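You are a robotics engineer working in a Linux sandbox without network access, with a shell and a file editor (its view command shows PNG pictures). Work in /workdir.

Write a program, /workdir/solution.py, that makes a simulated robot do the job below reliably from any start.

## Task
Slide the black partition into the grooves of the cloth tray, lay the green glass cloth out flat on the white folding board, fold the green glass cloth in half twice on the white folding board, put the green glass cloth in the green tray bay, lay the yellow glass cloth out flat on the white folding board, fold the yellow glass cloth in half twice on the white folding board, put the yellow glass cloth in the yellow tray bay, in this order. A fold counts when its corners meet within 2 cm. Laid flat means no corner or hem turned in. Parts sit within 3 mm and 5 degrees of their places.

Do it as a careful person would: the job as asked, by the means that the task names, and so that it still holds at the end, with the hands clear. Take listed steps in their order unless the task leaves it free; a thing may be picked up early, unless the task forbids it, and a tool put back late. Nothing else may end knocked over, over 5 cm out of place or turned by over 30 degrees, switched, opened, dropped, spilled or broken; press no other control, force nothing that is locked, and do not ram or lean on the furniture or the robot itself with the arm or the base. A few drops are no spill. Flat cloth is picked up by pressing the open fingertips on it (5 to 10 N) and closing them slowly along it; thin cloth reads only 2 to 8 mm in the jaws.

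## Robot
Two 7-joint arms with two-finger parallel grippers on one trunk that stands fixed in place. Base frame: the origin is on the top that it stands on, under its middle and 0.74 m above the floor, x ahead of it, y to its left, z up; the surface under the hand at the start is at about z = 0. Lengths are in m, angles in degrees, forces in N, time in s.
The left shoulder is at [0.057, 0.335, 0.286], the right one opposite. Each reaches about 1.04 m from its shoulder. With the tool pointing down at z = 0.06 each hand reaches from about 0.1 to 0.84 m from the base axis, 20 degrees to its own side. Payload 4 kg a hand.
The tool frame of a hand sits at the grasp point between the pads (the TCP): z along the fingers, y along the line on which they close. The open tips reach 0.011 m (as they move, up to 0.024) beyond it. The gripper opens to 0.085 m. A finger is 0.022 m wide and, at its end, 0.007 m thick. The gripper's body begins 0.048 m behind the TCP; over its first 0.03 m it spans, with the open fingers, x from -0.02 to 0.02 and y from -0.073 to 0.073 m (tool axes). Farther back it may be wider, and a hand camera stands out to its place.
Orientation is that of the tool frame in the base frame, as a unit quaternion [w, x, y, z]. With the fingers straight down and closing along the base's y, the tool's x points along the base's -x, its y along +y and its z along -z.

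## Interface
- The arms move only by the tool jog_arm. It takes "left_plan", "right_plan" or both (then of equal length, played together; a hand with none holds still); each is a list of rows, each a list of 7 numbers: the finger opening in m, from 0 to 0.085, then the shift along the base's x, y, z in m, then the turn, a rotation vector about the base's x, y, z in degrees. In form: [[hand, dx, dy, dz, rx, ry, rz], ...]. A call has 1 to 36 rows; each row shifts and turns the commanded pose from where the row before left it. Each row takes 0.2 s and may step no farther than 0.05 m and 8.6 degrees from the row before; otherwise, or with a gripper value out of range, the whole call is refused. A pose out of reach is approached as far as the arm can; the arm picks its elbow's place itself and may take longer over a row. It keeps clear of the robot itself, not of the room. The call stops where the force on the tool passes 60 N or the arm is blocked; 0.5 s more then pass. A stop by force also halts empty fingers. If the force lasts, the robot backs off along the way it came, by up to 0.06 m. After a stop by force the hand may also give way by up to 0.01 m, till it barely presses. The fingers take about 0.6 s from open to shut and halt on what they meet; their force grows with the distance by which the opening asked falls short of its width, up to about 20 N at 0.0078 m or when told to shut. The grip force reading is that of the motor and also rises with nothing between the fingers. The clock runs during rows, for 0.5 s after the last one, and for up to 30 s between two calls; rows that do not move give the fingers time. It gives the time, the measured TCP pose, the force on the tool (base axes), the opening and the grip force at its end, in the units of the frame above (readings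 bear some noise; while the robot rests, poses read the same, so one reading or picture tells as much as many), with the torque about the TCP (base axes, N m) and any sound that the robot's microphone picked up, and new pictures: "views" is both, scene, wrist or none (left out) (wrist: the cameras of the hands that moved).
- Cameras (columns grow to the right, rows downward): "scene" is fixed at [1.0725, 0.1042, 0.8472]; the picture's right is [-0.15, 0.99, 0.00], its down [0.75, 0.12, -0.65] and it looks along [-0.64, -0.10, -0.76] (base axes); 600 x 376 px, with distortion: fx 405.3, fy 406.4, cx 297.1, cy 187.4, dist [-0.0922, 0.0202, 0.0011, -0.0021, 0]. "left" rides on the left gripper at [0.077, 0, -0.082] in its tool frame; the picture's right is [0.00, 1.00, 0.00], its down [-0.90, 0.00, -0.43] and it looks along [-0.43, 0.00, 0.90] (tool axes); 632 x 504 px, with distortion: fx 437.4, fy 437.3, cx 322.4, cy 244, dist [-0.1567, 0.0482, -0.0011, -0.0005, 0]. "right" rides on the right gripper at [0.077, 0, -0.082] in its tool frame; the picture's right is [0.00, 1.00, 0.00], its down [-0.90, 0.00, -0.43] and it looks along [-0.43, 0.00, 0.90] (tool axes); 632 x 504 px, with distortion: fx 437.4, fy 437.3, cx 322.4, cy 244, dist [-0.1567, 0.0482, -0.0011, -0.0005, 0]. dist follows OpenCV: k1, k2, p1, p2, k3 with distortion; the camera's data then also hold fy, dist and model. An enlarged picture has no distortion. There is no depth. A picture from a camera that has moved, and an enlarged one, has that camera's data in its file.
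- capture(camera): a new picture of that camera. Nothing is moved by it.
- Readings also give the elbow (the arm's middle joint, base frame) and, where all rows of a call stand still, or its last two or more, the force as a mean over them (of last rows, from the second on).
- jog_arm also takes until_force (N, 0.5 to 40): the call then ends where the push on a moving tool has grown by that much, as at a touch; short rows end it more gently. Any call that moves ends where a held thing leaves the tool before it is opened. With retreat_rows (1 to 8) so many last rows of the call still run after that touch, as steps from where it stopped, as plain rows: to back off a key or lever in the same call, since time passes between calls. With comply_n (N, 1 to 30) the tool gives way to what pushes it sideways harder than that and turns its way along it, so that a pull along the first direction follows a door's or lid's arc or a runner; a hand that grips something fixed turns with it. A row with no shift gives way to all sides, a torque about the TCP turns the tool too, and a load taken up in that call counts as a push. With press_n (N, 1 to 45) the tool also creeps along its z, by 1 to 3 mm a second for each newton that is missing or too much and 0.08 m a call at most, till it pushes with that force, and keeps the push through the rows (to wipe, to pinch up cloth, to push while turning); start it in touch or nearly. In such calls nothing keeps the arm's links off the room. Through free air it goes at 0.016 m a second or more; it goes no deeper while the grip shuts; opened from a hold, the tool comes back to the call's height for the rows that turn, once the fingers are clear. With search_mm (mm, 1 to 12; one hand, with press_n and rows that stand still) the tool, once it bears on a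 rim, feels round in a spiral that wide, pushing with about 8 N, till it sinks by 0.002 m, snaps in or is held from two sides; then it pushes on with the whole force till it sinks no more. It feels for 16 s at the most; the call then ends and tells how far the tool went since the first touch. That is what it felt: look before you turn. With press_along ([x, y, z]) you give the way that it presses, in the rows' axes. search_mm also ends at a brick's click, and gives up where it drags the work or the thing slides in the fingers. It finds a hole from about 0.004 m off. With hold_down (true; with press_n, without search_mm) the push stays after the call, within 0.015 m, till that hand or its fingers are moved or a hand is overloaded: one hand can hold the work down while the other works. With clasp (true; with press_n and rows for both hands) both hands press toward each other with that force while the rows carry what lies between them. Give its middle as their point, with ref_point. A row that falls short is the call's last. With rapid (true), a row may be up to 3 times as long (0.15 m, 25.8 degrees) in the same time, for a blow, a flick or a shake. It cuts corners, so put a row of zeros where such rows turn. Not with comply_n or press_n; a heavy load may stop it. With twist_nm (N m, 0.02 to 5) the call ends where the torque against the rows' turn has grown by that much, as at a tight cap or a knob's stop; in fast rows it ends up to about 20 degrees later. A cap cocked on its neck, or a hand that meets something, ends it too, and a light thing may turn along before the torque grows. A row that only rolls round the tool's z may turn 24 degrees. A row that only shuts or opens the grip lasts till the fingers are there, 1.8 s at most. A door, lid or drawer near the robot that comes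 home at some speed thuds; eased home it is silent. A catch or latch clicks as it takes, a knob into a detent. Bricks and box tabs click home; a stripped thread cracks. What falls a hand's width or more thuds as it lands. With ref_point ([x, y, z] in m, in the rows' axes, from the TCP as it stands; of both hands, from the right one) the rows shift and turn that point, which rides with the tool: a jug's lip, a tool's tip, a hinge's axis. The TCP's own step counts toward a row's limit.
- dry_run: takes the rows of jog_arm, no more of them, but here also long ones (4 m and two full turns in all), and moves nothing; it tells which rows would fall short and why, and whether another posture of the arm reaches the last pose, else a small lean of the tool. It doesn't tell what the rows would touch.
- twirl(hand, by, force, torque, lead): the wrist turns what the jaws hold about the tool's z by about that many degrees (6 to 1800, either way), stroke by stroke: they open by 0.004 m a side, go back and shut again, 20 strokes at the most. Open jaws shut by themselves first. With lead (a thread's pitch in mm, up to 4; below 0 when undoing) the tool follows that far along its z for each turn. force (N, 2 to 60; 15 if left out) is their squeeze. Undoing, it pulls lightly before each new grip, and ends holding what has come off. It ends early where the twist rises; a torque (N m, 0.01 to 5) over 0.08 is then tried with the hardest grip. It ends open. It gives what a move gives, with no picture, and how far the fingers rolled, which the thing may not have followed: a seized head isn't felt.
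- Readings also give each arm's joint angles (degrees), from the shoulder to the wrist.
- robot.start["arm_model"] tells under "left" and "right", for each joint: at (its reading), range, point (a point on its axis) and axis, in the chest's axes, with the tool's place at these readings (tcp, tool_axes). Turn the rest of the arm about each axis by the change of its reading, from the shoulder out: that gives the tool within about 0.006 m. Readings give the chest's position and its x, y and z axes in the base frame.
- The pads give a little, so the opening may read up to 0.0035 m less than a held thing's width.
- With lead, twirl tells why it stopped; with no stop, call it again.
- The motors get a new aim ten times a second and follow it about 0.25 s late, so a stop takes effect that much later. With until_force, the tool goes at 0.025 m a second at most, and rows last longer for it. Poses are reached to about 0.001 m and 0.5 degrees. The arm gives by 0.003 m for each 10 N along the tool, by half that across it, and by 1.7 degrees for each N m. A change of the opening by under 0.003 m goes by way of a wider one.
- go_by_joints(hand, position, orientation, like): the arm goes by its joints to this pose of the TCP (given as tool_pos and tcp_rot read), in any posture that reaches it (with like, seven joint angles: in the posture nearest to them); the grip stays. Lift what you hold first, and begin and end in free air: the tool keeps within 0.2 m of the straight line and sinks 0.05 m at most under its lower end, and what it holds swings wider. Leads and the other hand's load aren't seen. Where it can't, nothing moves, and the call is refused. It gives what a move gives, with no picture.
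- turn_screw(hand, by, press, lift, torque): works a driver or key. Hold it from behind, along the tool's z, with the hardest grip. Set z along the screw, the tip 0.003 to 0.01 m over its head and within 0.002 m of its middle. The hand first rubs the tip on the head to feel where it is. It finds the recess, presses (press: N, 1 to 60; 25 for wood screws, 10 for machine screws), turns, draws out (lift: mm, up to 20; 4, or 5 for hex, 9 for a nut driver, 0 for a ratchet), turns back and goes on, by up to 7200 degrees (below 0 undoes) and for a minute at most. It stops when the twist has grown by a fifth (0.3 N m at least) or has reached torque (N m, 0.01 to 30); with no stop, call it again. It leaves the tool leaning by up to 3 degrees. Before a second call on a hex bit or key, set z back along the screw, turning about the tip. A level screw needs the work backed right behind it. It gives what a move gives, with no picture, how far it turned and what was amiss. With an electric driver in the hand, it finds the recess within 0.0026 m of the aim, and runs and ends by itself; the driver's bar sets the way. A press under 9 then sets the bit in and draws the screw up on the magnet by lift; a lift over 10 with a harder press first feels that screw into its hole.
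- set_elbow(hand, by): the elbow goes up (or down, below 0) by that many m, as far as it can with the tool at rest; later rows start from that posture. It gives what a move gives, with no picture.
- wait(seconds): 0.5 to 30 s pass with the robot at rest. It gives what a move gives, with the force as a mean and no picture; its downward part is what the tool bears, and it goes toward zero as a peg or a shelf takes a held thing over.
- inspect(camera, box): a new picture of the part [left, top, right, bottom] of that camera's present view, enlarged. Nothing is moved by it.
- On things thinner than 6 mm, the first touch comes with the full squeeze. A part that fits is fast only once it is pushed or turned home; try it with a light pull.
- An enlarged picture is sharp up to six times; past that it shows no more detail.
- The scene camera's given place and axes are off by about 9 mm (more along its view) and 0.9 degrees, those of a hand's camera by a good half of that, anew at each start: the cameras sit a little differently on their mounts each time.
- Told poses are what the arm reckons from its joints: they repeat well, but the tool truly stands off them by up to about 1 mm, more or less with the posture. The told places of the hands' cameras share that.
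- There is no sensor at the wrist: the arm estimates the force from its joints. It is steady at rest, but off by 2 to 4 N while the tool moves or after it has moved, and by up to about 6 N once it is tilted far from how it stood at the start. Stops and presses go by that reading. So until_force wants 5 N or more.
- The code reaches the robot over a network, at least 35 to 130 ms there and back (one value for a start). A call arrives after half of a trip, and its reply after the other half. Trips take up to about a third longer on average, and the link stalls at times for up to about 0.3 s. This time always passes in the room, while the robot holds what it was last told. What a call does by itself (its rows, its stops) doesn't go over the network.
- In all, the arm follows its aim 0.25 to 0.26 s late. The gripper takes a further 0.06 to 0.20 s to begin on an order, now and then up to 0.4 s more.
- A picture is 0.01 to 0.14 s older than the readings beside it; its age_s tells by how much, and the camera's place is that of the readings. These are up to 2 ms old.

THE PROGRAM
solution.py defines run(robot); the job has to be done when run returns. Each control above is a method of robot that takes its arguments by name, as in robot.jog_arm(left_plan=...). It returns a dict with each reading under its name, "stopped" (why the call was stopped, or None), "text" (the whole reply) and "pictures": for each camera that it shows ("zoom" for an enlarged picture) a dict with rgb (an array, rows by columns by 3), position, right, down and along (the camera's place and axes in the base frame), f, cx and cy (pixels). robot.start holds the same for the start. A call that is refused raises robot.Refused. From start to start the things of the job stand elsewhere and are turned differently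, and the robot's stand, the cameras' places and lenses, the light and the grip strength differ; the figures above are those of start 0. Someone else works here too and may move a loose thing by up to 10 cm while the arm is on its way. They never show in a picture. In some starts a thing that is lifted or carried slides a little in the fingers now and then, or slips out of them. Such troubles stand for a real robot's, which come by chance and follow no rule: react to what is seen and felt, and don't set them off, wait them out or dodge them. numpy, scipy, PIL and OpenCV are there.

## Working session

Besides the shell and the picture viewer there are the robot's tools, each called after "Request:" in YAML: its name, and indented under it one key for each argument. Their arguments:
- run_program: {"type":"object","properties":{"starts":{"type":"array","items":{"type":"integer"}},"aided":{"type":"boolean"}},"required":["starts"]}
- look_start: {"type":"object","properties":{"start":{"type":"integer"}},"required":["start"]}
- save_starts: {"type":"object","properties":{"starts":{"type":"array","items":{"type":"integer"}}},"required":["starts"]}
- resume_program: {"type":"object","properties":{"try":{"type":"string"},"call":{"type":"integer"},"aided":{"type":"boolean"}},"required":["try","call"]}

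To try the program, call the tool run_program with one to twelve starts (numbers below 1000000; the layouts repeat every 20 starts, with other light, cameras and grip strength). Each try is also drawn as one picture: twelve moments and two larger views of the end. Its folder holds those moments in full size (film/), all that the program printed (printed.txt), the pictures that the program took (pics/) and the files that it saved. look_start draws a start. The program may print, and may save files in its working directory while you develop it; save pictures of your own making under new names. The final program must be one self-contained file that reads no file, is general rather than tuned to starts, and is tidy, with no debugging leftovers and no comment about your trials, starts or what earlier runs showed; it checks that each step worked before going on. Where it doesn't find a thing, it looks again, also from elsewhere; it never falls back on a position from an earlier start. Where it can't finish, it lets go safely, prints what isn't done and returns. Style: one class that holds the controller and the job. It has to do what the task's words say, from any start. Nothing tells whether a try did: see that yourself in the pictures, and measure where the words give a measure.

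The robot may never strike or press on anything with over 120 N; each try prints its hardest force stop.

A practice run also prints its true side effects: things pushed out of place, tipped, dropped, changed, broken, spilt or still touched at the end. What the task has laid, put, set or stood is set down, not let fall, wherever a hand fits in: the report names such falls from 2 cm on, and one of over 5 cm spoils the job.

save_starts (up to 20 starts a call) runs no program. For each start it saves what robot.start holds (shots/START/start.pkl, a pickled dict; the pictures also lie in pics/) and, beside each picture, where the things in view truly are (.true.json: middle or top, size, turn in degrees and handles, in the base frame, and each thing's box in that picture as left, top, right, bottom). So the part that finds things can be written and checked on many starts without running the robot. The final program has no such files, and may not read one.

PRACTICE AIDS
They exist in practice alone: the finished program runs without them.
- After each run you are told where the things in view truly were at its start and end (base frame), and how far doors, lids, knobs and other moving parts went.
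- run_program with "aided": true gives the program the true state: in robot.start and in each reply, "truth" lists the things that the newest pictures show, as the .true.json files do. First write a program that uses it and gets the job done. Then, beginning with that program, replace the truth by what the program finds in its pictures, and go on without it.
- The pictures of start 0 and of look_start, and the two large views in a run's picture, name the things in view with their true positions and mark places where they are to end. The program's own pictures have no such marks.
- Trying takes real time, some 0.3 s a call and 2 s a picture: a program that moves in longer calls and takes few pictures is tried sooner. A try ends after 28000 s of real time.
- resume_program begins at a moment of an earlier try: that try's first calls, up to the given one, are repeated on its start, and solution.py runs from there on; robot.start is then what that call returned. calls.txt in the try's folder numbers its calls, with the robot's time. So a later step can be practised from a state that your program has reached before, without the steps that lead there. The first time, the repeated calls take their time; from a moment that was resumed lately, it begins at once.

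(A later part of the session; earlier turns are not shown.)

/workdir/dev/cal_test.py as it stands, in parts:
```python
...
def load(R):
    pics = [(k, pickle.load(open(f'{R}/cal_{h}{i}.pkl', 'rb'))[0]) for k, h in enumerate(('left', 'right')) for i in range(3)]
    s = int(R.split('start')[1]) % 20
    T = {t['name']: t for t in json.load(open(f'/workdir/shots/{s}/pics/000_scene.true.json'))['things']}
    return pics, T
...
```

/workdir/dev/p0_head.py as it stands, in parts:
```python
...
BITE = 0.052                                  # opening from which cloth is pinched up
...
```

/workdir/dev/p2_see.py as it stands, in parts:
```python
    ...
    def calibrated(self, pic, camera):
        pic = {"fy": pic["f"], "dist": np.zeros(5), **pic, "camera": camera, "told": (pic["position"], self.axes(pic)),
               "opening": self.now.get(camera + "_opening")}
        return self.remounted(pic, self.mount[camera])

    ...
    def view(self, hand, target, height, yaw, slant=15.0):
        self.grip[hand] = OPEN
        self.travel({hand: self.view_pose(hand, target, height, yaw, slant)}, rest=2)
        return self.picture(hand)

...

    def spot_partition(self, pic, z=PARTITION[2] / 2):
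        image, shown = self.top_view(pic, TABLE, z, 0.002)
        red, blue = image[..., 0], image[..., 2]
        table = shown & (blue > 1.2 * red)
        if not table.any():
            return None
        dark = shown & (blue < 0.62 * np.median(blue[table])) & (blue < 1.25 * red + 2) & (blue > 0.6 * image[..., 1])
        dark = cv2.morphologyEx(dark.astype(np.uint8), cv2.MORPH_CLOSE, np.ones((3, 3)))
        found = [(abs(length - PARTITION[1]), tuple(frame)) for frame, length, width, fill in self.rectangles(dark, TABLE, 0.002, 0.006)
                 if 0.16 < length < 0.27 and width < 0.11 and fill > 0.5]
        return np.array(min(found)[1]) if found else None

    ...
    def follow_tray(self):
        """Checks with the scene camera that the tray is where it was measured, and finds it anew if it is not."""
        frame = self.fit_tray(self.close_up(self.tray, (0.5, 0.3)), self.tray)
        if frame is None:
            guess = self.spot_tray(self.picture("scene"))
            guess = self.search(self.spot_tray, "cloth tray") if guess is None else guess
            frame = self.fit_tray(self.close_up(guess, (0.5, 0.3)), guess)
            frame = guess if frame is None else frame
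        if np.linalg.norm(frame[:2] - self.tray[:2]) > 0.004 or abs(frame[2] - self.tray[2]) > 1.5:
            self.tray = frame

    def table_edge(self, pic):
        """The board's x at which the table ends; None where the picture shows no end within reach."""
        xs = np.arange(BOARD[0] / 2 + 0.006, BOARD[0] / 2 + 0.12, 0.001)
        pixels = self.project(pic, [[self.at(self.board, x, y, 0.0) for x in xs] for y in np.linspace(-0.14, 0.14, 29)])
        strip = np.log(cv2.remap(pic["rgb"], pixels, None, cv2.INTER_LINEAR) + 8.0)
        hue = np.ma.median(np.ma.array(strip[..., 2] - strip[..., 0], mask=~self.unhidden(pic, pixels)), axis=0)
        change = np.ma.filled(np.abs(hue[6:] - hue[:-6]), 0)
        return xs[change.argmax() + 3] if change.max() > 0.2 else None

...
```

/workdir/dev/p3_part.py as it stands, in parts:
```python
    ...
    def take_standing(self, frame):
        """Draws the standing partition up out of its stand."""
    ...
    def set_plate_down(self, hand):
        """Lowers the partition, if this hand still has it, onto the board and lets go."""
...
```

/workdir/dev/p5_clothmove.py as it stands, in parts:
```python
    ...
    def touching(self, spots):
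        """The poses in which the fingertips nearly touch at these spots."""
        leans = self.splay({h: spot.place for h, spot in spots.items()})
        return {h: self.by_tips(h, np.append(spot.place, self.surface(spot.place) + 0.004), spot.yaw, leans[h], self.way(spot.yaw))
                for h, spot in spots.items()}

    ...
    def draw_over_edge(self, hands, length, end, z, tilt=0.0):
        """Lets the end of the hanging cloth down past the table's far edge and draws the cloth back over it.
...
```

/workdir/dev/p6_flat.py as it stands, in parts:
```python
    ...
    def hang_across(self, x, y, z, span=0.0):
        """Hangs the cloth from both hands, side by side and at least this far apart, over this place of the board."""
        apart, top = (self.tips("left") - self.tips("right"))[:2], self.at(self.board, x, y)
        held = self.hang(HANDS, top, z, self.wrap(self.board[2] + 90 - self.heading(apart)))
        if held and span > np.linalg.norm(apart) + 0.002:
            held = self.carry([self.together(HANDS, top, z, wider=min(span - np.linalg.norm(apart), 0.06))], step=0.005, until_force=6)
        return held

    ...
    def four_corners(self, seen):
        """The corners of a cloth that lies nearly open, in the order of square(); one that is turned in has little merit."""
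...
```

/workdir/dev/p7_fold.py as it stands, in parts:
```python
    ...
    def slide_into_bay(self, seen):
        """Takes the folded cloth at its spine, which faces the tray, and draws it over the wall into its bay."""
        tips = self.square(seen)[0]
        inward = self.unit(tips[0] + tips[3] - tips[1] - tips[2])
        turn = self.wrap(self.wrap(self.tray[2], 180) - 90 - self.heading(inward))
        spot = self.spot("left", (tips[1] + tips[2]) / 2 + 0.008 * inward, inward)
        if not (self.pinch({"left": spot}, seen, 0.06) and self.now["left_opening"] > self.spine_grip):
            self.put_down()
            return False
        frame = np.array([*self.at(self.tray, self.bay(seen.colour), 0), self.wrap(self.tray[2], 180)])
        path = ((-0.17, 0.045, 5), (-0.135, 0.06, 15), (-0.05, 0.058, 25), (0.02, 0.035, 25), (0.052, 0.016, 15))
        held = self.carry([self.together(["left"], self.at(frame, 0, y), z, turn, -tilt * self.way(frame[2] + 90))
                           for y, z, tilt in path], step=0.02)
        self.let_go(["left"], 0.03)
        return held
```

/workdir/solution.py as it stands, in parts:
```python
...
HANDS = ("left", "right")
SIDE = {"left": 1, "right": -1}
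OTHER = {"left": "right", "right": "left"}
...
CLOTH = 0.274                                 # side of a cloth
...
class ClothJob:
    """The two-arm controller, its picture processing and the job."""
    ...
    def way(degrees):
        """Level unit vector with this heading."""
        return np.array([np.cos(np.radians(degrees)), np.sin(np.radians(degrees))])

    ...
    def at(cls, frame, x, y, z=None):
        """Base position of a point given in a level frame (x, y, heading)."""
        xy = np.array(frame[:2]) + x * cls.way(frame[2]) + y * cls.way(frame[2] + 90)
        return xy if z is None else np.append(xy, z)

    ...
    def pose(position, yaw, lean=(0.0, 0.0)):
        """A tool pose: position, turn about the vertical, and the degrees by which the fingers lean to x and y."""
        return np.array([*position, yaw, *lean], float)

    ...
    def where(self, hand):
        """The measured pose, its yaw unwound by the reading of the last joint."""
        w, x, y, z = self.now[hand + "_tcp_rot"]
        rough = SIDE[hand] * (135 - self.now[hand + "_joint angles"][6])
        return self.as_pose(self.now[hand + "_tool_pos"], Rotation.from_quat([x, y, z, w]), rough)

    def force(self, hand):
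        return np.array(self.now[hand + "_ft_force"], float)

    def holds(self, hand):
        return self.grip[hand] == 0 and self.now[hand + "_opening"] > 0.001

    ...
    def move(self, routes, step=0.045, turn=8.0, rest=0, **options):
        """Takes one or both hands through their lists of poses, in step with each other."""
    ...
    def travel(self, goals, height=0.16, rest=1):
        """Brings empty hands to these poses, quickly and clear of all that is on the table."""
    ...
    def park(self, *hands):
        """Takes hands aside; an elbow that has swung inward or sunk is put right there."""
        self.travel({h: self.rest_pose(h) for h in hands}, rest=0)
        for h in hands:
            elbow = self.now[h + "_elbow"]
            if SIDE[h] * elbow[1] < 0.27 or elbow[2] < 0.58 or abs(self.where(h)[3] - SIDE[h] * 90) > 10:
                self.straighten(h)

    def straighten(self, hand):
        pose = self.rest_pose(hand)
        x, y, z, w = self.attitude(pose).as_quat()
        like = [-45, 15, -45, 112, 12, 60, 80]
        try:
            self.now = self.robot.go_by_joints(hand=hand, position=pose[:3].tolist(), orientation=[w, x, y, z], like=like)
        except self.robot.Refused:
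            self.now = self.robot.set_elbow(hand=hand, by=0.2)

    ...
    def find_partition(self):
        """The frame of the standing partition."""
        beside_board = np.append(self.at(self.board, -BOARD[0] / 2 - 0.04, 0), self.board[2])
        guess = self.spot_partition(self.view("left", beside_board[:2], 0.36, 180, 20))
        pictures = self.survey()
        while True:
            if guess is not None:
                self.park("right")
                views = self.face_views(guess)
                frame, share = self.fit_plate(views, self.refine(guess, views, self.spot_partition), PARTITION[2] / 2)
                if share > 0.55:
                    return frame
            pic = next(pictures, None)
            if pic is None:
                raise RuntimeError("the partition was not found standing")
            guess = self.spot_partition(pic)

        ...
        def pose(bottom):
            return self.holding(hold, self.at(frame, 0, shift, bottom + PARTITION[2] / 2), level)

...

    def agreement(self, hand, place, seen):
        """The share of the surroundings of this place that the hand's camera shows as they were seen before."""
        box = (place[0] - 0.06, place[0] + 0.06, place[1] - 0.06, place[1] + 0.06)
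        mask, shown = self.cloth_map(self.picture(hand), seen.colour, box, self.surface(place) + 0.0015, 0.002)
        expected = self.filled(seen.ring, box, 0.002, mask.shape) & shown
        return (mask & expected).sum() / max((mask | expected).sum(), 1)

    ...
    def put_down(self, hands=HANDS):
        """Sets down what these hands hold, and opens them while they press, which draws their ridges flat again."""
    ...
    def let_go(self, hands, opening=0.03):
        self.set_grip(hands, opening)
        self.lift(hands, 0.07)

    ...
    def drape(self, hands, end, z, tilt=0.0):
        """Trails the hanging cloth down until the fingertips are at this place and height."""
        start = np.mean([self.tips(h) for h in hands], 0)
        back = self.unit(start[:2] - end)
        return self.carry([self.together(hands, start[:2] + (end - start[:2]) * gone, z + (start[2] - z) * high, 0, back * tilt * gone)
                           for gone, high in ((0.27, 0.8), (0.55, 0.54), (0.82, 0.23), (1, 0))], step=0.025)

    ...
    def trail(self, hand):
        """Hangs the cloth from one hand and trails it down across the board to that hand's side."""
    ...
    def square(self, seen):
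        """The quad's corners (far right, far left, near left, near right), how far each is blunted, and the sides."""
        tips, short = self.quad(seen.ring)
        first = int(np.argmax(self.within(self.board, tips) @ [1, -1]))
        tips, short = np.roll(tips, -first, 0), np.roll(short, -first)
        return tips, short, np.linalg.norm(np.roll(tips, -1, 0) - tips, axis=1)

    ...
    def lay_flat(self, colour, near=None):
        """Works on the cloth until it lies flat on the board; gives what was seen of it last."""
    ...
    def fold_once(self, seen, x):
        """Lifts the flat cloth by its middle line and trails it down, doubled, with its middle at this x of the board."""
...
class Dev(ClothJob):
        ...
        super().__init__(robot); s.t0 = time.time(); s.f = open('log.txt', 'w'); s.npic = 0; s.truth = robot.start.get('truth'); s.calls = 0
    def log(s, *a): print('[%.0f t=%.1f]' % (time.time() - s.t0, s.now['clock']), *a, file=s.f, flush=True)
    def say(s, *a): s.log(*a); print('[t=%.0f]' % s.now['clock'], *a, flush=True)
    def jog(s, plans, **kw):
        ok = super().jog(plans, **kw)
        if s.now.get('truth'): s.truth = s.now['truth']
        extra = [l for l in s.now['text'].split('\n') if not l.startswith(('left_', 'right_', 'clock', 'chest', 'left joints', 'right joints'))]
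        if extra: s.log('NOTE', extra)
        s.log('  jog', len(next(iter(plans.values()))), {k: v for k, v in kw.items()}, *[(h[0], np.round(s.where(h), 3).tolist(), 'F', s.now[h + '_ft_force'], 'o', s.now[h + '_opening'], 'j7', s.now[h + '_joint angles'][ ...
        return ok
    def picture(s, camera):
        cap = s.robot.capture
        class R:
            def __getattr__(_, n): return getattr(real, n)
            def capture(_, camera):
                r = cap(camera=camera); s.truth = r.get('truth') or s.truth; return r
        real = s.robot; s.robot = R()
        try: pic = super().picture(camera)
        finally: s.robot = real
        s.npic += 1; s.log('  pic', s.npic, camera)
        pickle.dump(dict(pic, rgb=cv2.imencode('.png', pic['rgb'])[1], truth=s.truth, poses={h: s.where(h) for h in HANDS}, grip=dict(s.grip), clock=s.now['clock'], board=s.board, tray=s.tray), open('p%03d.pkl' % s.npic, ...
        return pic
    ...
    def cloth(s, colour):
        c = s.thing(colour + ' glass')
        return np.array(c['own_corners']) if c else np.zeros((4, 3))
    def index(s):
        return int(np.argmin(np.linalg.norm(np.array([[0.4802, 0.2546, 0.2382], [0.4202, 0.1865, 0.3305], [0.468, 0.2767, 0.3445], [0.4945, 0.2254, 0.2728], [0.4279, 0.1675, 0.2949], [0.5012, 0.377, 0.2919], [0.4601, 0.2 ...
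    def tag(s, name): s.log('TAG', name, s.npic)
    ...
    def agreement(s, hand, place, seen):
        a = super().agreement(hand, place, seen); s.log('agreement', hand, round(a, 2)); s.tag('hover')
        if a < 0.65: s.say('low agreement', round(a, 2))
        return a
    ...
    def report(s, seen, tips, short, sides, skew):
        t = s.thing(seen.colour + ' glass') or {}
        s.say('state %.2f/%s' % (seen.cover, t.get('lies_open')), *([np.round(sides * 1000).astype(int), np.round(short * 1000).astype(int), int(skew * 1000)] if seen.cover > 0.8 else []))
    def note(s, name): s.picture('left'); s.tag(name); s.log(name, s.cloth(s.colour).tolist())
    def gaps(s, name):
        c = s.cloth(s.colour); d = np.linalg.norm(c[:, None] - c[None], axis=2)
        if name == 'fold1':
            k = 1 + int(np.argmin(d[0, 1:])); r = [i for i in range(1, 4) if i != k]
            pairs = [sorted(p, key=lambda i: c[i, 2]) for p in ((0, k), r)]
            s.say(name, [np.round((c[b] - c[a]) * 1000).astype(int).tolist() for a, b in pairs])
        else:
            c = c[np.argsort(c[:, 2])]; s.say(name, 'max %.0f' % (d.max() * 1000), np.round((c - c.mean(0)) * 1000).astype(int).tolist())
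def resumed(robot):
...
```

```bash
cd /workdir/dev; sed -i 's/xs = np.arange(BOARD\[0\] \/ 2 + 0.006,/xs = np.arange(BOARD[0] \/ 2 + 0.012,/' p2_see.py
cat > p8_job.py <<'E'
    # ---------------------------------------------------------------- the job

    sweep, overdraw, fold_tilt, spine_grip = 0.02, 0.003, 30, 0.0031

    def free_hands(self):
        """Sets down whatever the hands hold."""
        for h in HANDS:
            if self.load[h] and not self.load[h].cloth:
                self.set_plate_down(h)
        self.put_down()

    def persist(self, step, tries, failure):
        """Repeats a step until it tells that it worked."""
        for _ in range(tries):
            worked = step()
            self.free_hands()
            if worked:
                return
        raise RuntimeError(failure)

    def extent(self, seen):
        """The sides, shorter first, of the smallest rectangle round the cloth."""
        return np.sort(cv2.minAreaRect(seen.ring.astype(np.float32))[1])

    def do_cloth(self, colour):
        self.colour = colour
        self.persist(lambda: self.fold_once(self.lay_flat(colour)), 4, "fold 1")
        self.persist(lambda: self.fold_twice(self.find_cloth(colour)), 4, "fold 2")
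        self.persist(lambda: self.turn_to_tray(self.find_cloth(colour)), 3, "turn")
        self.park(); self.follow_tray()
        self.persist(lambda: self.slide_into_bay(self.find_cloth(colour)), 4, "bay")
E
cat > hooks.py <<'E'


import time, pickle, traceback
np.set_printoptions(precision=4, suppress=True, linewidth=220)
class Cap(BaseException): pass
class Dev(ClothJob):
    cap = 400; colour = 'green'
    def __init__(s, robot):
        outer = s
        class R:
            def __getattr__(_, n):
                v = getattr(robot, n)
                if not callable(v) or n == 'Refused': return v
                def call(**kw):
                    r = v(**kw)
                    if r.get('truth'): outer.truth = r['truth']; outer.known.update({t['name']: t for t in r['truth']})
                    if n in ('go_by_joints', 'set_elbow'): outer.log('STRAIGHTEN', n, kw['hand'])
                    return r
                return call
        s.known = {t['name']: t for t in robot.start.get('truth') or []}
        super().__init__(R()); s.t0 = time.time(); s.f = open('log.txt', 'w'); s.npic = 0; s.truth = robot.start.get('truth')
    def log(s, *a): print('[%.0f t=%.1f]' % (time.time() - s.t0, s.now['clock']), *a, file=s.f, flush=True)
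    def say(s, *a): s.log('SAY', *a)
    def jog(s, plans, **kw):
        if s.now['clock'] > s.cap and not any(s.load.values()): raise Cap()
        ok = super().jog(plans, **kw)
        extra = [l for l in s.now['text'].split('\n') if not l.startswith(('left_', 'right_', 'clock', 'chest', 'left joints', 'right joints', 'stops so far'))]
        if extra: s.log('NOTE', extra)
        s.log('  jog', len(next(iter(plans.values()))), {k: v for k, v in kw.items()}, *[(h[0], np.round(s.where(h), 3).tolist(), 'F', s.now[h + '_ft_force'], 'o', s.now[h + '_opening'], 'j7', s.now[h + '_joint angles'][6], 'el', np.round(s.now[h + '_elbow'], 2).tolist()) for h in plans])
        return ok
    def keep(s, pic):
        s.npic += 1; s.log('  pic', s.npic, pic['camera'])
        pickle.dump(dict(pic, rgb=cv2.imencode('.png', pic['rgb'])[1], truth=s.truth, poses={h: s.where(h) for h in HANDS}, grip=dict(s.grip), clock=s.now['clock'], board=s.board, tray=s.tray, stand=s.stand), open('p%03d.pkl' % s.npic, 'wb'))
        return pic
    def picture(s, camera): return s.keep(super().picture(camera))
    def close_up(s, frame, size): return s.keep(super().close_up(frame, size))
    def thing(s, name): return next((x for n, x in s.known.items() if n.startswith(name)), {})
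    def cloth(s, colour): return np.array(s.thing(colour + ' glass').get('own_corners', np.zeros((4, 3))))
    def index(s):
        return int(np.argmin(np.linalg.norm(np.array([[0.4802, 0.2546, 0.2382], [0.4202, 0.1865, 0.3305], [0.468, 0.2767, 0.3445], [0.4945, 0.2254, 0.2728], [0.4279, 0.1675, 0.2949], [0.5012, 0.377, 0.2919], [0.4601, 0.29, 0.2695], [0.4739, 0.2653, 0.2699], [0.4187, 0.19, 0.3294], [0.4681, 0.2763, 0.3357], [0.5351, 0.3089, 0.2658], [0.5138, 0.2662, 0.2611], [0.512, 0.297, 0.2786], [0.4216, 0.1838, 0.346], [0.4783, 0.2582, 0.2541], [0.4102, 0.2093, 0.3448], [0.4698, 0.2729, 0.2687], [0.4266, 0.1712, 0.2815], [0.5047, 0.2009, 0.2703], [0.4912, 0.2315, 0.2392]]) - s.robot.start['left_tool_pos'], axis=1)))
    def tag(s, name): s.log('TAG', name, s.npic)
    def note(s, name): s.close_up(s.board, (0.6, 0.7)); s.tag(name)
    def fit(s, model, guess, spread, spans):
        x, share = ClothJob.fit(model, guess, spread, spans); s.log('fit', x, round(share, 2)); return x, share
    def calibrate(s):
        ok = super().calibrate()
        if s.known and s.board is not None: s.say('calib', ok, 'board', np.round((s.board[:2] - s.thing('white')['top'][:2]) * 1000, 1), 'tray', np.round((s.tray[:2] - s.thing('cloth tray')['centre'][:2]) * 1000, 1), 'edge', s.edge and round(s.edge, 3))
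        return ok
    def find_partition(s):
        p = super().find_partition(); s.say('plate', p.frame, 'standing' if p.standing else 'tilt %.0f' % p.tilt, round(p.share, 2), s.thing('partition').get('centre')); return p
    def fit_partition(s):
        ok = super().fit_partition(); s.say('partition', ok, s.thing('partition').get('centre')); return ok
    def slide_in(s, shift):
        ok = super().slide_in(shift); s.say('slid', ok, s.now['left_opening']); return ok
    def sight(s, pic, colour, centre):
        s.tag('look'); s.last_seen = seen = super().sight(pic, colour, centre); return seen
    def agreement(s, hand, place, seen):
        a = super().agreement(hand, place, seen); s.log('agreement', hand, round(a, 2)); s.tag('hover')
        if a < 0.6: s.say('low agreement', round(a, 2))
        return a
    def pinch(s, spots, seen, *a):
        ok = super().pinch(spots, seen, *a); s.say('pinch' if ok else 'MISS', *['%s%.1f' % (h[0], 1000 * s.now[h + '_opening']) for h in spots]); return ok
    def lopsidedness(s, *a):
        r = super().lopsidedness(*a); s.tag('ridge'); s.say('lop %.0f' % (r * 1000)); return r
    def opens(s, by_corner, tail, held):
        r = super().opens(by_corner, tail, held); s.say('tail d%.0f m%.2f a%.0f' % (1000 * np.linalg.norm(tail.tip - held), tail.merit, tail.angle), (tail.lengths * 1000).astype(int), 'OPEN' if r else ''); return r
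    def lay_by_corners(s, sense): s.say('lay', sense); return super().lay_by_corners(sense)
    def drag(s, seen, sense): s.say('drag', sense); return super().drag(seen, sense)
    def find_cloth(s, colour):
        seen = super().find_cloth(colour); t = s.thing(colour + ' glass'); out = ['%s %.2f/%s' % (colour[0], seen.cover, t.get('lies_open'))]
        if seen.cover > 0.8:
            tips, short, sides = s.square(seen); out += [np.round(sides * 1000).astype(int), np.round(short * 1000).astype(int), np.round([c.merit for c in s.four_corners(seen)], 1)]
            if t: out += ['in', [int(1000 * cv2.pointPolygonTest(seen.ring.astype(np.float32), tuple(map(float, q)), True)) for q in (min(s.cloth(colour)[:, :2], key=lambda q: np.linalg.norm(q - tip)) for tip in tips)]]
        s.say(*out); return seen
    def gaps(s, name, seen=None):
        c = s.cloth(s.colour); d = np.linalg.norm(c[:, None] - c[None], axis=2); ext = np.round(s.extent(seen) * 1000).astype(int) if seen else ''
        if name == 'fold1':
            k = 1 + int(np.argmin(d[0, 1:])); r = [i for i in range(1, 4) if i != k]
            pairs = [sorted(p, key=lambda i: c[i, 2]) for p in ((0, k), r)]
            s.say(name, ext, [np.round((c[b] - c[a]) * 1000).astype(int).tolist() for a, b in pairs])
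        else:
            c = c[np.argsort(c[:, 2])]; s.say(name, ext, 'max %.0f' % (d.max() * 1000), np.round((c - c.mean(0)) * 1000).astype(int).tolist())
    def fold_twice(s, seen): s.gaps('fold1', seen); return super().fold_twice(seen)
    def turn_to_tray(s, seen): s.gaps('fold2', seen); return super().turn_to_tray(seen)
    def slide_into_bay(s, seen):
        s.gaps('turned', seen); ok = super().slide_into_bay(seen)
        if ok: s.view('left', s.at(s.tray, s.bay(seen.colour), 0), 0.3, 5); s.tag('look'); s.gaps('bay')
        return ok
def guarded(s, body):
    try: body(s); s.say('END')
    except Cap: s.say('CAP')
    except Exception as e: s.say('ERROR', repr(e)); s.log(traceback.format_exc())
E
cat > build.sh <<'E'
#!/bin/bash
cd /workdir; cat dev/p[0-9]_*.py dev/hooks.py dev/$1.py > solution.py; python3 -m py_compile solution.py; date
E
cat > says.sh <<'E'
#!/bin/bash
# usage: says.sh runnum [t0 [t1]]
for d in $(ls -d /workdir/runs/$1_start* | sort -V); do echo -n "== ${d##*start}: "; awk -v a=${2:-0} -v b=${3:-99999} '/ SAY | NOTE |STRAIGHTEN/{t=$2; sub(/t=/,"",t); sub(/\]/,"",t); if (t+0>=a && t+0<=b) {$1="";$2=int(t); print}}' $d/log.txt | grep -v "changed by as much" | sed 's/ SAY//; s/hand out of reach, approached as far as the arm can//; s/; the commanded pose is now the measured one//; s/  */ /g' | cut -c1-170 | tr '\n' ';'; echo; done
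E
chmod +x says.sh
cat > e25.py <<'E'
def body(s):
    i = s.index()
    s.persist(s.calibrate, 2, 'calib')
    if i in (0, 1, 2, 5):
        plate = s.find_partition(); s.stand = plate.frame; s.take_standing(plate.frame)
        if s.holds('left'):
            s.move({'left': [s.pose(s.at(s.board, (-0.05, 0.05, -0.1, 0)[i % 4], 0, 0.058), 90 + 15 * i, 25 * s.way(15 * i))]}, step=0.03)
        s.let_go(['left'], 0.05)
    s.persist(s.fit_partition, 4, 'partition')
    s.park(); s.close_up(s.tray, (0.5, 0.3)); s.follow_tray(); s.note('empty')
    s.holds = lambda h: True
    def fake(spots):
        s.grip.update({h: 0.0 for h in spots})
        s.say('at', s.travel({h: p + [0, 0, 0.03, 0, 0, 0] for h, p in s.touching(spots).items()}))
        for h, spot in spots.items(): s.load[h] = SimpleNamespace(cloth=True, opening=BITE, stay=spot.stay @ s.way(spot.yaw + 90))
    def done(): s.load = {h: None for h in HANDS}
    S = lambda x, y, yaw, stay=0: SimpleNamespace(place=s.at(s.board, x, y), yaw=yaw, stay=stay * s.way(yaw + 90))
    if i % 2:
        for h in HANDS:
            for yaw, stay in ((90, 1), (270, -1)):
                s.say('trail', h, yaw); fake({h: S(0.11, 0, SIDE[h] * yaw, SIDE[h] * stay)}); s.trail(h)
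                f = OTHER[h]; s.say('open', round(s.where(h)[3]))
                fake({f: s.spot(f, s.at(s.board, 0.09, SIDE[h] * 0.07), s.way(180 - SIDE[h] * 40), stay=False, then=-SIDE[h] * 90)})
                s.hang_across(-0.15, SIDE[h] * 0.015, 0.26); s.drape(HANDS, s.at(s.board, 0.125, SIDE[h] * 0.015), 0.032)
                s.load[f] = None; s.park(); s.note('apex')
                fake({f: s.spot(f, s.at(s.board, -0.04, SIDE[h] * 0.06), s.way(0), then=SIDE[h] * 60)})
                s.say('lay', round(s.where('left')[3]), round(s.where('right')[3])); s.hang_across(0.1, 0, 0.26, 0.18); s.draw_over_edge(HANDS, 0.23, (-0.078, 0), 0.032); done(); s.park()
    else:
        s.say('fold1'); fake({'left': S(0, 0.126, 90), 'right': S(0, -0.126, -90)})
        s.hang_across(0.1, 0, 0.165); s.draw_over_edge(HANDS, CLOTH / 2, (-0.05, 0), 0.012, 30); done(); s.park()
        s.say('fold2'); fake({'left': S(0.05, 0, 180), 'right': S(-0.047, 0, -180)}); s.note('fold2')
        s.hang_across(0.1, 0, 0.165); s.note('fold2'); s.draw_over_edge(HANDS, CLOTH / 2, (-0.05, 0), 0.012, 30); s.note('fold2'); done(); s.park()
        for side in (1, -1):
            s.say('side', side); a, b = (('left', 'right'), ('right', 'left'))[side < 0]
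            fake({a: s.spot(a, s.at(s.board, 0.106, side * 0.106), np.array([-1, -side]), then=side * 90), b: s.spot(b, s.at(s.board, -0.106, side * 0.106), np.array([1, -side]), then=side * 90)})
            s.hang_across(0.1, 0, 0.26, 0.18); s.draw_over_edge(HANDS, 0.23, (-0.078, 0), 0.032); done(); s.park()
def run(robot):
    s = Dev(robot); s.cap = 420; guarded(s, body)
E
./build.sh e25
```

```text
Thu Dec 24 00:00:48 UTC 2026
```

Request:
run_program:
  starts: [0,1,2,3,4,5,10,11,14]
  aided: true

```text
start 0: the program ran to its end; ended at 151 s after 100 calls; force stops 0; side effects: none; picture: runs/034_start0/film.png
truly, at the start (base frame, m): partition middle [0.32, 0.13, 0.03], turned 90.0 degrees; green glass cloth middle [0.607, -0.248, 0.016], its own corners [[0.598, -0.269, 0.001], [0.715, -0.244, 0.001], [0.599, -0.246, 0.003], [0.593, -0.234, 0.003]], 36% lying open; white folding board top [0.535, 0.105, 0.005], turned 90.0 degrees; green tray bay top [0.614, 0.415, 0.004], turned 90.0 degrees; yellow glass cloth middle [0.311, -0.198, 0.014], its own corners [[0.235, -0.152, 0.003], [0.354, -0.139, 0.001], [0.225, -0.219, 0.001], [0.23, -0.135, 0.001]], 29% lying open; yellow tray bay top [0.426, 0.415, 0.004], turned 90.0 degrees; cloth tray middle [0.52, 0.415, 0.018], turned 90.0 degrees
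truly, at the end (base frame, m): partition middle [0.504, 0.104, 0.006], turned 90.0 degrees; green glass cloth middle [0.607, -0.248, 0.016], its own corners [[0.598, -0.269, 0.001], [0.715, -0.244, 0.001], [0.599, -0.246, 0.003], [0.593, -0.234, 0.003]], 36% lying open; white folding board top [0.535, 0.105, 0.005], turned 90.0 degrees; green tray bay top [0.639, 0.229, 0.011], turned 90.0 degrees; yellow glass cloth middle [0.311, -0.198, 0.014], its own corners [[0.235, -0.152, 0.003], [0.354, -0.139, 0.001], [0.225, -0.219, 0.001], [0.23, -0.135, 0.001]], 29% lying open; yellow tray bay top [0.451, 0.231, 0.011], turned 90.0 degrees

start 1: the program ran to its end; ended at 421 s after 206 calls; force stops 0; side effects: none; picture: runs/034_start1/film.png
truly, at the start (base frame, m): partition middle [0.32, 0.13, 0.03], turned 90.0 degrees; green glass cloth middle [0.609, -0.178, 0.016], its own corners [[0.603, -0.2, 0.001], [0.715, -0.158, 0.001], [0.601, -0.176, 0.003], [0.593, -0.166, 0.003]], 36% lying open; white folding board top [0.535, 0.105, 0.005], turned 90.0 degrees; green tray bay top [0.614, 0.415, 0.004], turned 90.0 degrees; yellow glass cloth middle [0.338, -0.277, 0.014], its own corners [[0.258, -0.239, 0.003], [0.375, -0.214, 0.001], [0.255, -0.307, 0.001], [0.252, -0.222, 0.001]], 30% lying open; yellow tray bay top [0.426, 0.415, 0.004], turned 90.0 degrees; cloth tray middle [0.52, 0.415, 0.018], turned 90.0 degrees
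truly, at the end (base frame, m): partition middle [0.357, 0.305, 0.038], turned 102.0 degrees; green glass cloth middle [0.609, -0.178, 0.016], its own corners [[0.603, -0.2, 0.001], [0.715, -0.158, 0.001], [0.601, -0.176, 0.003], [0.593, -0.166, 0.003]], 36% lying open; white folding board top [0.535, 0.105, 0.005], turned 90.0 degrees; green tray bay top [0.449, 0.321, 0.008], turned 102.0 degrees; yellow glass cloth middle [0.338, -0.277, 0.014], its own corners [[0.258, -0.239, 0.003], [0.375, -0.214, 0.001], [0.255, -0.307, 0.001], [0.252, -0.222, 0.001]], 30% lying open; yellow tray bay top [0.265, 0.284, 0.008], turned 102.0 degrees; cloth tray middle [0.357, 0.303, 0.022], turned 102.0 degrees; box of nitrile gloves middle [0.07, 0.52, 0.033], turned 85.0 degrees

start 2: the program ran to its end; ended at 215 s after 107 calls; force stops 0; side effects: none; picture: runs/034_start2/film.png
truly, at the start (base frame, m): partition middle [0.32, 0.13, 0.03], turned 90.0 degrees; green glass cloth middle [0.601, -0.212, 0.016], its own corners [[0.599, -0.234, 0.001], [0.703, -0.174, 0.001], [0.593, -0.212, 0.003], [0.584, -0.203, 0.003]], 36% lying open; white folding board top [0.535, 0.105, 0.005], turned 90.0 degrees; green tray bay top [0.614, 0.415, 0.004], turned 90.0 degrees; yellow glass cloth middle [0.342, -0.263, 0.014], its own corners [[0.253, -0.258, 0.003], [0.353, -0.19, 0.001], [0.276, -0.322, 0.001], [0.241, -0.245, 0.001]], 30% lying open; yellow tray bay top [0.426, 0.415, 0.004], turned 90.0 degrees; cloth tray middle [0.52, 0.415, 0.018], turned 90.0 degrees
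truly, at the end (base frame, m):

start 3: the program ran to its end; ended at 299 s after 115 calls; force stops 0; side effects: none; picture: runs/034_start3/film.png
truly, at the start (base frame, m): partition middle [0.32, 0.13, 0.03], turned 90.0 degrees; green glass cloth middle [0.593, -0.241, 0.016], its own corners [[0.581, -0.26, 0.001], [0.7, -0.25, 0.001], [0.585, -0.237, 0.003], [0.58, -0.225, 0.003]], 36% lying open; white folding board top [0.535, 0.105, 0.005], turned 90.0 degrees; green tray bay top [0.614, 0.415, 0.004], turned 90.0 degrees; yellow glass cloth middle [0.347, -0.16, 0.014], its own corners [[0.267, -0.122, 0.003], [0.385, -0.097, 0.001], [0.263, -0.19, 0.001], [0.261, -0.105, 0.001]], 30% lying open; yellow tray bay top [0.426, 0.415, 0.004], turned 90.0 degrees; cloth tray middle [0.52, 0.415, 0.018], turned 90.0 degrees
truly, at the end (base frame, m): partition middle [0.52, 0.415, 0.034], turned 90.0 degrees; green glass cloth middle [0.593, -0.241, 0.016], its own corners [[0.581, -0.26, 0.001], [0.7, -0.25, 0.001], [0.585, -0.237, 0.003], [0.58, -0.225, 0.003]], 36% lying open; white folding board top [0.535, 0.105, 0.005], turned 90.0 degrees; green tray bay top [0.614, 0.415, 0.004], turned 90.0 degrees; yellow glass cloth middle [0.347, -0.16, 0.014], its own corners [[0.267, -0.122, 0.003], [0.385, -0.097, 0.001], [0.263, -0.19, 0.001], [0.261, -0.105, 0.001]], 30% lying open; yellow tray bay top [0.426, 0.415, 0.004], turned 90.0 degrees; cloth tray middle [0.52, 0.415, 0.018], turned 90.0 degrees; box of nitrile gloves middle [0.07, 0.52, 0.033], turned 85.0 degrees

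start 4: the program ran to its end; ended at 163 s after 84 calls; force stops 0; side effects: none; picture: runs/034_start4/film.png
truly, at the start (base frame, m): partition middle [0.32, 0.13, 0.03], turned 90.0 degrees; green glass cloth middle [0.584, -0.223, 0.016], its own corners [[0.578, -0.245, 0.001], [0.691, -0.205, 0.001], [0.576, -0.222, 0.003], [0.568, -0.211, 0.003]], 35% lying open; white folding board top [0.535, 0.105, 0.005], turned 90.0 degrees; green tray bay top [0.614, 0.415, 0.004], turned 90.0 degrees; yellow glass cloth middle [0.319, -0.218, 0.014], its own corners [[0.232, -0.206, 0.003], [0.336, -0.148, 0.001], [0.249, -0.271, 0.001], [0.221, -0.192, 0.001]], 30% lying open; yellow tray bay top [0.426, 0.415, 0.004], turned 90.0 degrees; cloth tray middle [0.52, 0.415, 0.018], turned 90.0 degrees
truly, at the end (base frame, m): partition middle [0.52, 0.415, 0.034], turned 90.0 degrees; green glass cloth middle [0.584, -0.223, 0.016], its own corners [[0.578, -0.245, 0.001], [0.691, -0.205, 0.001], [0.576, -0.222, 0.003], [0.568, -0.211, 0.003]], 35% lying open; white folding board top [0.535, 0.105, 0.005], turned 90.0 degrees; green tray bay top [0.614, 0.415, 0.004], turned 90.0 degrees; yellow glass cloth middle [0.319, -0.218, 0.014], its own corners [[0.232, -0.206, 0.003], [0.336, -0.148, 0.001], [0.249, -0.271, 0.001], [0.221, -0.192, 0.001]], 30% lying open; yellow tray bay top [0.426, 0.415, 0.004], turned 90.0 degrees; cloth tray middle [0.52, 0.415, 0.018], turned 90.0 degrees; box of nitrile gloves middle [0.07, 0.52, 0.033], turned 85.0 degrees

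start 5: the program ran to its end; ended at 354 s after 139 calls; force stops 0; side effects: none; picture: runs/034_start5/film.png
truly, at the start (base frame, m): partition middle [0.22, 0.18, 0.03], turned 90.0 degrees; green glass cloth middle [0.482, -0.175, 0.016], its own corners [[0.478, -0.198, 0.001], [0.587, -0.149, 0.001], [0.474, -0.175, 0.003], [0.466, -0.165, 0.003]], 36% lying open; white folding board top [0.435, 0.155, 0.005], turned 90.0 degrees; green tray bay top [0.514, 0.465, 0.004], turned 90.0 degrees; yellow glass cloth middle [0.215, -0.154, 0.014], its own corners [[0.126, -0.147, 0.003], [0.226, -0.081, 0.001], [0.148, -0.211, 0.001], [0.114, -0.134, 0.001]], 30% lying open; yellow tray bay top [0.326, 0.465, 0.004], turned 90.0 degrees; cloth tray middle [0.42, 0.465, 0.018], turned 90.0 degrees
truly, at the end (base frame, m): partition middle [0.42, 0.465, 0.034], turned 90.0 degrees; green glass cloth middle [0.482, -0.175, 0.016], its own corners [[0.478, -0.198, 0.001], [0.587, -0.149, 0.001], [0.474, -0.175, 0.003], [0.466, -0.165, 0.003]], 36% lying open; white folding board top [0.435, 0.155, 0.005], turned 90.0 degrees; green tray bay top [0.514, 0.465, 0.004], turned 90.0 degrees; yellow glass cloth middle [0.215, -0.154, 0.014], its own corners [[0.126, -0.147, 0.003], [0.226, -0.081, 0.001], [0.148, -0.211, 0.001], [0.114, -0.134, 0.001]], 30% lying open; yellow tray bay top [0.326, 0.465, 0.004], turned 90.0 degrees; cloth tray middle [0.42, 0.465, 0.018], turned 90.0 degrees

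start 10: the program ran to its end; ended at 213 s after 110 calls; force stops 0; side effects: none; picture: runs/034_start10/film.png
truly, at the start (base frame, m): partition middle [0.27, 0.13, 0.03], turned 90.0 degrees; green glass cloth middle [0.563, -0.243, 0.016], its own corners [[0.557, -0.265, 0.001], [0.67, -0.225, 0.001], [0.556, -0.242, 0.003], [0.548, -0.231, 0.003]], 35% lying open; white folding board top [0.485, 0.105, 0.005], turned 90.0 degrees; green tray bay top [0.564, 0.415, 0.004], turned 90.0 degrees; yellow glass cloth middle [0.297, -0.211, 0.014], its own corners [[0.212, -0.188, 0.003], [0.322, -0.142, 0.001], [0.221, -0.255, 0.001], [0.202, -0.173, 0.001]], 30% lying open; yellow tray bay top [0.376, 0.415, 0.004], turned 90.0 degrees; cloth tray middle [0.47, 0.415, 0.018], turned 90.0 degrees
truly, at the end (base frame, m): partition middle [0.47, 0.414, 0.034], turned 90.0 degrees; green glass cloth middle [0.563, -0.243, 0.016], its own corners [[0.557, -0.265, 0.001], [0.67, -0.225, 0.001], [0.556, -0.242, 0.003], [0.548, -0.231, 0.003]], 35% lying open; white folding board top [0.485, 0.105, 0.005], turned 90.0 degrees; green tray bay top [0.564, 0.415, 0.004], turned 90.0 degrees; yellow glass cloth middle [0.297, -0.211, 0.014], its own corners [[0.212, -0.188, 0.003], [0.322, -0.142, 0.001], [0.221, -0.255, 0.001], [0.202, -0.173, 0.001]], 30% lying open; yellow tray bay top [0.376, 0.415, 0.004], turned 90.0 degrees; cloth tray middle [0.47, 0.415, 0.018], turned 90.0 degrees; box of nitrile gloves middle [0.02, 0.52, 0.033], turned 85.0 degrees

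start 11: the program ran to its end; ended at 305 s after 128 calls; force stops 0; side effects: none; picture: runs/034_start11/film.png
truly, at the start (base frame, m): partition middle [0.32, 0.18, 0.03], turned 90.0 degrees; green glass cloth middle [0.604, -0.205, 0.016], its own corners [[0.599, -0.227, 0.001], [0.709, -0.18, 0.001], [0.595, -0.204, 0.003], [0.587, -0.194, 0.003]], 36% lying open; white folding board top [0.535, 0.155, 0.005], turned 90.0 degrees; green tray bay top [0.614, 0.465, 0.004], turned 90.0 degrees; yellow glass cloth middle [0.33, -0.2, 0.014], its own corners [[0.258, -0.148, 0.003], [0.378, -0.144, 0.001], [0.242, -0.214, 0.001], [0.255, -0.13, 0.001]], 30% lying open; yellow tray bay top [0.426, 0.465, 0.004], turned 90.0 degrees; cloth tray middle [0.52, 0.465, 0.018], turned 90.0 degrees
truly, at the end (base frame, m): partition middle [0.52, 0.468, 0.034], turned 90.0 degrees; green glass cloth middle [0.604, -0.205, 0.016], its own corners [[0.599, -0.227, 0.001], [0.709, -0.18, 0.001], [0.595, -0.204, 0.003], [0.587, -0.194, 0.003]], 36% lying open; white folding board top [0.535, 0.155, 0.005], turned 90.0 degrees; green tray bay top [0.614, 0.467, 0.004], turned 90.0 degrees; yellow glass cloth middle [0.33, -0.2, 0.014], its own corners [[0.258, -0.148, 0.003], [0.378, -0.144, 0.001], [0.242, -0.214, 0.001], [0.255, -0.13, 0.001]], 30% lying open; yellow tray bay top [0.426, 0.467, 0.004], turned 90.0 degrees; cloth tray middle [0.52, 0.467, 0.018], turned 90.0 degrees; box of nitrile gloves middle [0.07, 0.57, 0.033], turned 85.0 degrees

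start 14: the program ran to its end; ended at 161 s after 83 calls; force stops 0; side effects: none; picture: runs/034_start14/film.png
truly, at the start (base frame, m): partition middle [0.32, 0.18, 0.03], turned 90.0 degrees; green glass cloth middle [0.588, -0.19, 0.016], its own corners [[0.579, -0.211, 0.001], [0.696, -0.187, 0.001], [0.58, -0.187, 0.003], [0.574, -0.176, 0.003]], 36% lying open; white folding board top [0.535, 0.155, 0.005], turned 90.0 degrees; green tray bay top [0.614, 0.465, 0.004], turned 90.0 degrees; yellow glass cloth middle [0.328, -0.196, 0.014], its own corners [[0.242, -0.178, 0.003], [0.349, -0.127, 0.001], [0.255, -0.245, 0.001], [0.231, -0.164, 0.001]], 29% lying open; yellow tray bay top [0.426, 0.465, 0.004], turned 90.0 degrees; cloth tray middle [0.52, 0.465, 0.018], turned 90.0 degrees
truly, at the end (base frame, m): partition middle [0.521, 0.464, 0.034], turned 90.0 degrees; green glass cloth middle [0.588, -0.19, 0.016], its own corners [[0.579, -0.211, 0.001], [0.696, -0.187, 0.001], [0.58, -0.187, 0.003], [0.574, -0.176, 0.003]], 36% lying open; white folding board top [0.535, 0.155, 0.005], turned 90.0 degrees; green tray bay top [0.615, 0.465, 0.004], turned 90.0 degrees; yellow glass cloth middle [0.328, -0.196, 0.014], its own corners [[0.242, -0.178, 0.003], [0.349, -0.127, 0.001], [0.255, -0.245, 0.001], [0.231, -0.164, 0.001]], 29% lying open; yellow tray bay top [0.427, 0.465, 0.004], turned 90.0 degrees; cloth tray middle [0.521, 0.465, 0.018], turned 90.0 degrees; box of nitrile gloves middle [0.07, 0.57, 0.033], turned 85.0 degrees
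```

```bash
cd /workdir/dev; ./says.sh 034
```

```text
== 0:  49 calib True board [ 0.8 -0.6] tray [ 0.5 -0.6] edge 0.213; 56 plate [0.3207 0.1295 0.0415] standing 0.87 [0.32, 0.13, 0.03]; 84 plate [ 0.571 0.3158 -90.1968] tilt 7 0.63 [0.504, 0.104, 0.007]; 95 partition False [0.504, 0.104, 0.007]; 128 NOTE ['left : row 12 (row 12: the arm would meet the other arm; short by 0.059 m and 3.0 degrees)']; 129 NOTE ['left : row 1 (row 1: the arm would meet the other arm; short by 0.026 m and 1.0 degrees)']; 129 STRAIGHTEN go_by_joints right; 133 NOTE ['left : row 2 (row 2: the arm would meet the other arm; short by 0.062 m and 3.0 degrees)']; 134 NOTE ['left : row 1 (row 1: the arm would meet the other arm; short by 0.04 m and 2.0 degrees)']; 143 NOTE ['left : row 14 (row 14: the arm would meet the other arm; short by 0.057 m and 3.0 degrees)', 'stopped in row 15 (right hand): the arm was blocked (hand on the; 145 NOTE ['left : row 3 (row 3: the arm would meet the other arm; short by 0.009 m and 0.0 degrees)', 'stopped in row 4 (right hand): the arm was blocked (hand on the ot; 145 STRAIGHTEN go_by_joints right; 148 NOTE ['stopped in row 3 (right hand): the arm was blocked (hand on the other arm)']; 150 NOTE ['stopped in row 3 (right hand): the arm was blocked (hand on the other arm)']; 150 STRAIGHTEN set_elbow right; 151 ERROR RuntimeError('the partition was not found');
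== 1:  46 calib True board [ 0.8 -0.2] tray [ 0.9 -0.2] edge 0.213; 54 plate [ 0.3206 0.1296 -0.0727] standing 0.85 [0.32, 0.13, 0.03]; 80 plate [ 0.6133 0.3145 -89.7117] tilt 15 0.7 [0.605, 0.11, 0.007]; 89 partition False [0.605, 0.11, 0.007]; 113 NOTE ['left : row 2 (row 2: the arm would meet the other arm; short by 0.019 m and 1.0 degrees)']; 114 NOTE ['left : row 1 (row 1: the arm would meet the other arm; short by 0.027 m and 2.0 degrees)']; 123 plate [ 0.5898 0.0357 31.7554] tilt 2 0.95 [0.589, 0.036, 0.007]; 172 slid True 0.0848; 179 partition False [0.518, 0.118, 0.007]; 184 STRAIGHTEN go_by_joints left; 194 NOTE ['left : row 2 (row 2: the arm would meet the other arm; short by 0.003 m and 0.0 degrees)']; 194 NOTE ['left : row 1 (row 1: the arm would meet the other arm; short by 0.04 m and 4.0 degrees)']; 203 plate [ 0.5186 0.1183 -14.601 ] tilt 1 1.0 [0.518, 0.118, 0.007]; 250 slid True 0.0027; 257 partition True [0.391, 0.286, 0.039]; 260 trail left 90; 263 at True; 276 open 270; 280 at True; 295 at True; 295 lay 185 -90; 309 STRAIGHTEN go_by_joints left; 313 trail left 270; 318 at True; 331 open 90; 334 at True; 346 STRAIGHTEN go_by_joints right; 353 NOTE ['right : row 9 (row 9: the arm would meet the other arm; short by 0.006 m and 0.0 degrees)']; 354 at True; 354 lay 5 -90; 367 trail right 90; 371 at True; 384 open -270; 387 at True; 401 at True; 401 lay 90 -185; 416 STRAIGHTEN go_by_joints right; 420 trail right 270; 420 CAP;
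== 2:  53 calib True board [-0.9 -0.9] tray [-0.8 -0.1] edge 0.214; 61 plate [0.319 0.1298 0.0799] standing 0.85 [0.32, 0.13, 0.03]; 81 plate [ 0.4508 0.1131 29.5482] tilt 1 1.0 [0.452, 0.114, 0.007]; 84 STRAIGHTEN go_by_joints left; 130 slid True 0.0027; 138 partition True [0.52, 0.416, 0.034]; 140 fold1; 144 at True; 157 fold2; 161 at True; 176 side 1; 179 at True; 193 STRAIGHTEN go_by_joints left; 197 side -1; 201 NOTE ['left : row 8 (row 8: the arm would meet the other arm; short by 0.034 m and 4.0 degrees)']; 202 NOTE ['left : row 1 (row 1: the arm would meet the other arm; short by 0.026 m and 1.0 degrees)']; 202 at False; 215 END;
== 3:  45 calib True board [-0.8 -0.6] tray [-0.3 -0.5] edge 0.213; 53 plate [ 0.3193 0.1293 -0.0219] standing 0.83 [0.32, 0.13, 0.03]; 79 slid True 0.0027; 86 partition True [0.52, 0.415, 0.034]; 89 trail left 90; 93 at True; 106 open 270; 111 at True; 127 at True; 127 lay 185 -90; 140 STRAIGHTEN go_by_joints left; 143 trail left 270; 148 at True; 161 open 90; 165 at True; 181 at True; 181 lay 5 -90; 194 STRAIGHTEN go_by_joints right; 198 trail right 90; 201 at True; 214 open -270; 217 at True; 231 at True; 231 lay 90 -185; 245 STRAIGHTEN go_by_joints right; 249 trail right 270; 254 at True; 267 open -90; 270 at True; 280 STRAIGHTEN go_by_joints left; 286 at True; 286 lay 90 -4; 299 END;
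== 4:  48 calib True board [-0.5 -0.3] tray [-0.6 -0. ] edge 0.214; 55 plate [ 0.3195 0.1302 -0.1265] standing 0.85 [0.32, 0.13, 0.03]; 81 slid True 0.0028; 88 partition True [0.52, 0.415, 0.034]; 91 fold1; 95 at True; 106 fold2; 110 at True; 124 STRAIGHTEN go_by_joints left; 128 side 1; 131 at True; 145 side -1; 148 NOTE ['left : row 8 (row 8: the arm would meet the other arm; short by 0.048 m and 5.0 degrees)']; 150 NOTE ['left : row 1 (row 1: the arm would meet the other arm; short by 0.018 m and 1.0 degrees)']; 150 at False; 163 END;
== 5:  48 calib True board [-0.6 0.5] tray [-0. 0.2] edge 0.213; 56 plate [ 0.22 0.18 -0.0963] standing 0.84 [0.22, 0.18, 0.03]; 77 STRAIGHTEN go_by_joints left; 88 plate [ 0.4888 0.1726 77.9637] tilt 1 1.0 [0.488, 0.173, 0.007]; 134 slid True 0.0026; 141 partition True [0.42, 0.465, 0.034]; 144 trail left 90; 147 at True; 159 open 270; 164 at True; 184 at True; 184 lay 185 -90; 199 trail left 270; 203 at True; 215 open 90; 220 at True; 231 STRAIGHTEN go_by_joints right; 239 at True; 239 lay 5 -90; 252 trail right 90; 256 at True; 269 open -270; 272 at True; 285 at True; 285 lay 90 -185; 299 STRAIGHTEN go_by_joints right; 303 trail right 270; 308 at True; 321 open -90; 324 at True; 335 STRAIGHTEN go_by_joints left; 342 at True; 342 lay 90 -5; 354 END;
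== 10:  42 calib True board [-0.3 -0.5] tray [-0.5 -0.9] edge 0.214; 50 plate [ 0.2693 0.1292 -0.0499] standing 0.85 [0.27, 0.13, 0.03]; 62 NOTE ['stopped in row 7 (left hand): the held thing left the tool']; 62 partition False [0.388, 0.129, 0.007]; 70 plate [0.3878 0.1285 2.2153] tilt 1 1.0 [0.388, 0.129, 0.007]; 113 slid True 0.0027; 120 partition True [0.47, 0.414, 0.034]; 122 fold1; 125 at True; 139 STRAIGHTEN go_by_joints left; 143 fold2; 147 at True; 159 NOTE ['left : row 23 (row 23: joint 4, 5 at its end (1 is at the shoulder); short by 0.013 m and 0.0 degrees)']; 163 side 1; 167 at True; 169 NOTE ['left : row 8 (row 8: joint 5, 7 at its end (1 is at the shoulder); short by 0.006 m and 8.0 degrees)']; 174 NOTE ['left : row 21 (row 21: joint 5, 7 at its end (1 is at the shoulder); short by 0.013 m and 1.0 degrees)']; 177 side -1; 180 NOTE ['left : row 7 (row 7: joint 5, 7 at its end (1 is at the shoulder); short by 0.051 m and 6.0 degrees)']; 191 at True; 195 NOTE ['left : row 9 (row 9: joint 6, 7 at its end (1 is at the shoulder); short by 0.008 m and 2.0 degrees)']; 196 NOTE ['left : row 1 (row 1: joint 6, 7 at its end (1 is at the shoulder); short by 0.026 m and 0.0 degrees)']; 197 NOTE ['left : row 3 (row 3: joint 6, 7 at its end (1 is at the shoulder); short by 0.046 m and 1.0 degrees)']; 198 NOTE ['left : row 1 (row 1: joint 6, 7 at its end (1 is at the shoulder); short by 0.011 m and 1.0 degrees)']; 198 STRAIGHTEN go_by_joints left; 208 STRAIGHTEN go_by_joints right; 213 END;
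== 11:  49 calib True board [-0.3 -0.5] tray [-0.1 -0.4] edge 0.188; 60 NOTE ['left : row 15 (row 15: the arm would meet the other arm; short by 0.041 m and 2.0 degrees)', 'stopped in row 16 (right hand): the arm was blocked (hand on the ; 62 NOTE ['stopped in row 4 (right hand): the arm was blocked (hand on the other arm)']; 62 STRAIGHTEN set_elbow right; 64 NOTE ['stopped in row 4 (right hand): the arm was blocked (hand on the other arm)']; 65 NOTE ['stopped in row 4 (right hand): the arm was blocked (hand on the other arm)']; 65 STRAIGHTEN set_elbow right; 73 plate [ 0.3193 0.1798 -0.0724] standing 0.85 [0.32, 0.18, 0.03]; 98 slid True 0.0027; 105 partition True [0.52, 0.468, 0.034]; 107 trail left 90; 110 at True; 122 open 270; 126 at True; 141 at True; 141 lay 185 -90; 154 STRAIGHTEN go_by_joints left; 158 trail left 270; 162 at True; 174 open 90; 178 at True; 193 at True; 193 lay 5 -90; 205 trail right 90; 208 at True; 221 open -270; 224 at True; 238 at True; 238 lay 90 -185; 252 STRAIGHTEN go_by_joints right; 255 trail right 270; 260 at True; 273 open -90; 276 at True; 286 STRAIGHTEN go_by_joints left; 292 at True; 292 lay 90 -5; 305 END;
== 14:  45 calib True board [1.2 0.1] tray [1.1 0.1] edge 0.213; 53 plate [ 0.3209 0.1801 -0.2324] standing 0.87 [0.32, 0.18, 0.03]; 78 slid True 0.0029; 85 partition True [0.521, 0.464, 0.034]; 88 fold1; 92 at True; 105 fold2; 109 at True; 124 side 1; 128 at True; 142 side -1; 144 NOTE ['left : row 8 (row 8: the arm would meet the other arm; short by 0.027 m and 3.0 degrees)']; 147 NOTE ['left : row 1 (row 1: the arm would meet the other arm; short by 0.016 m and 0.0 degrees)']; 147 at False; 161 END;
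```

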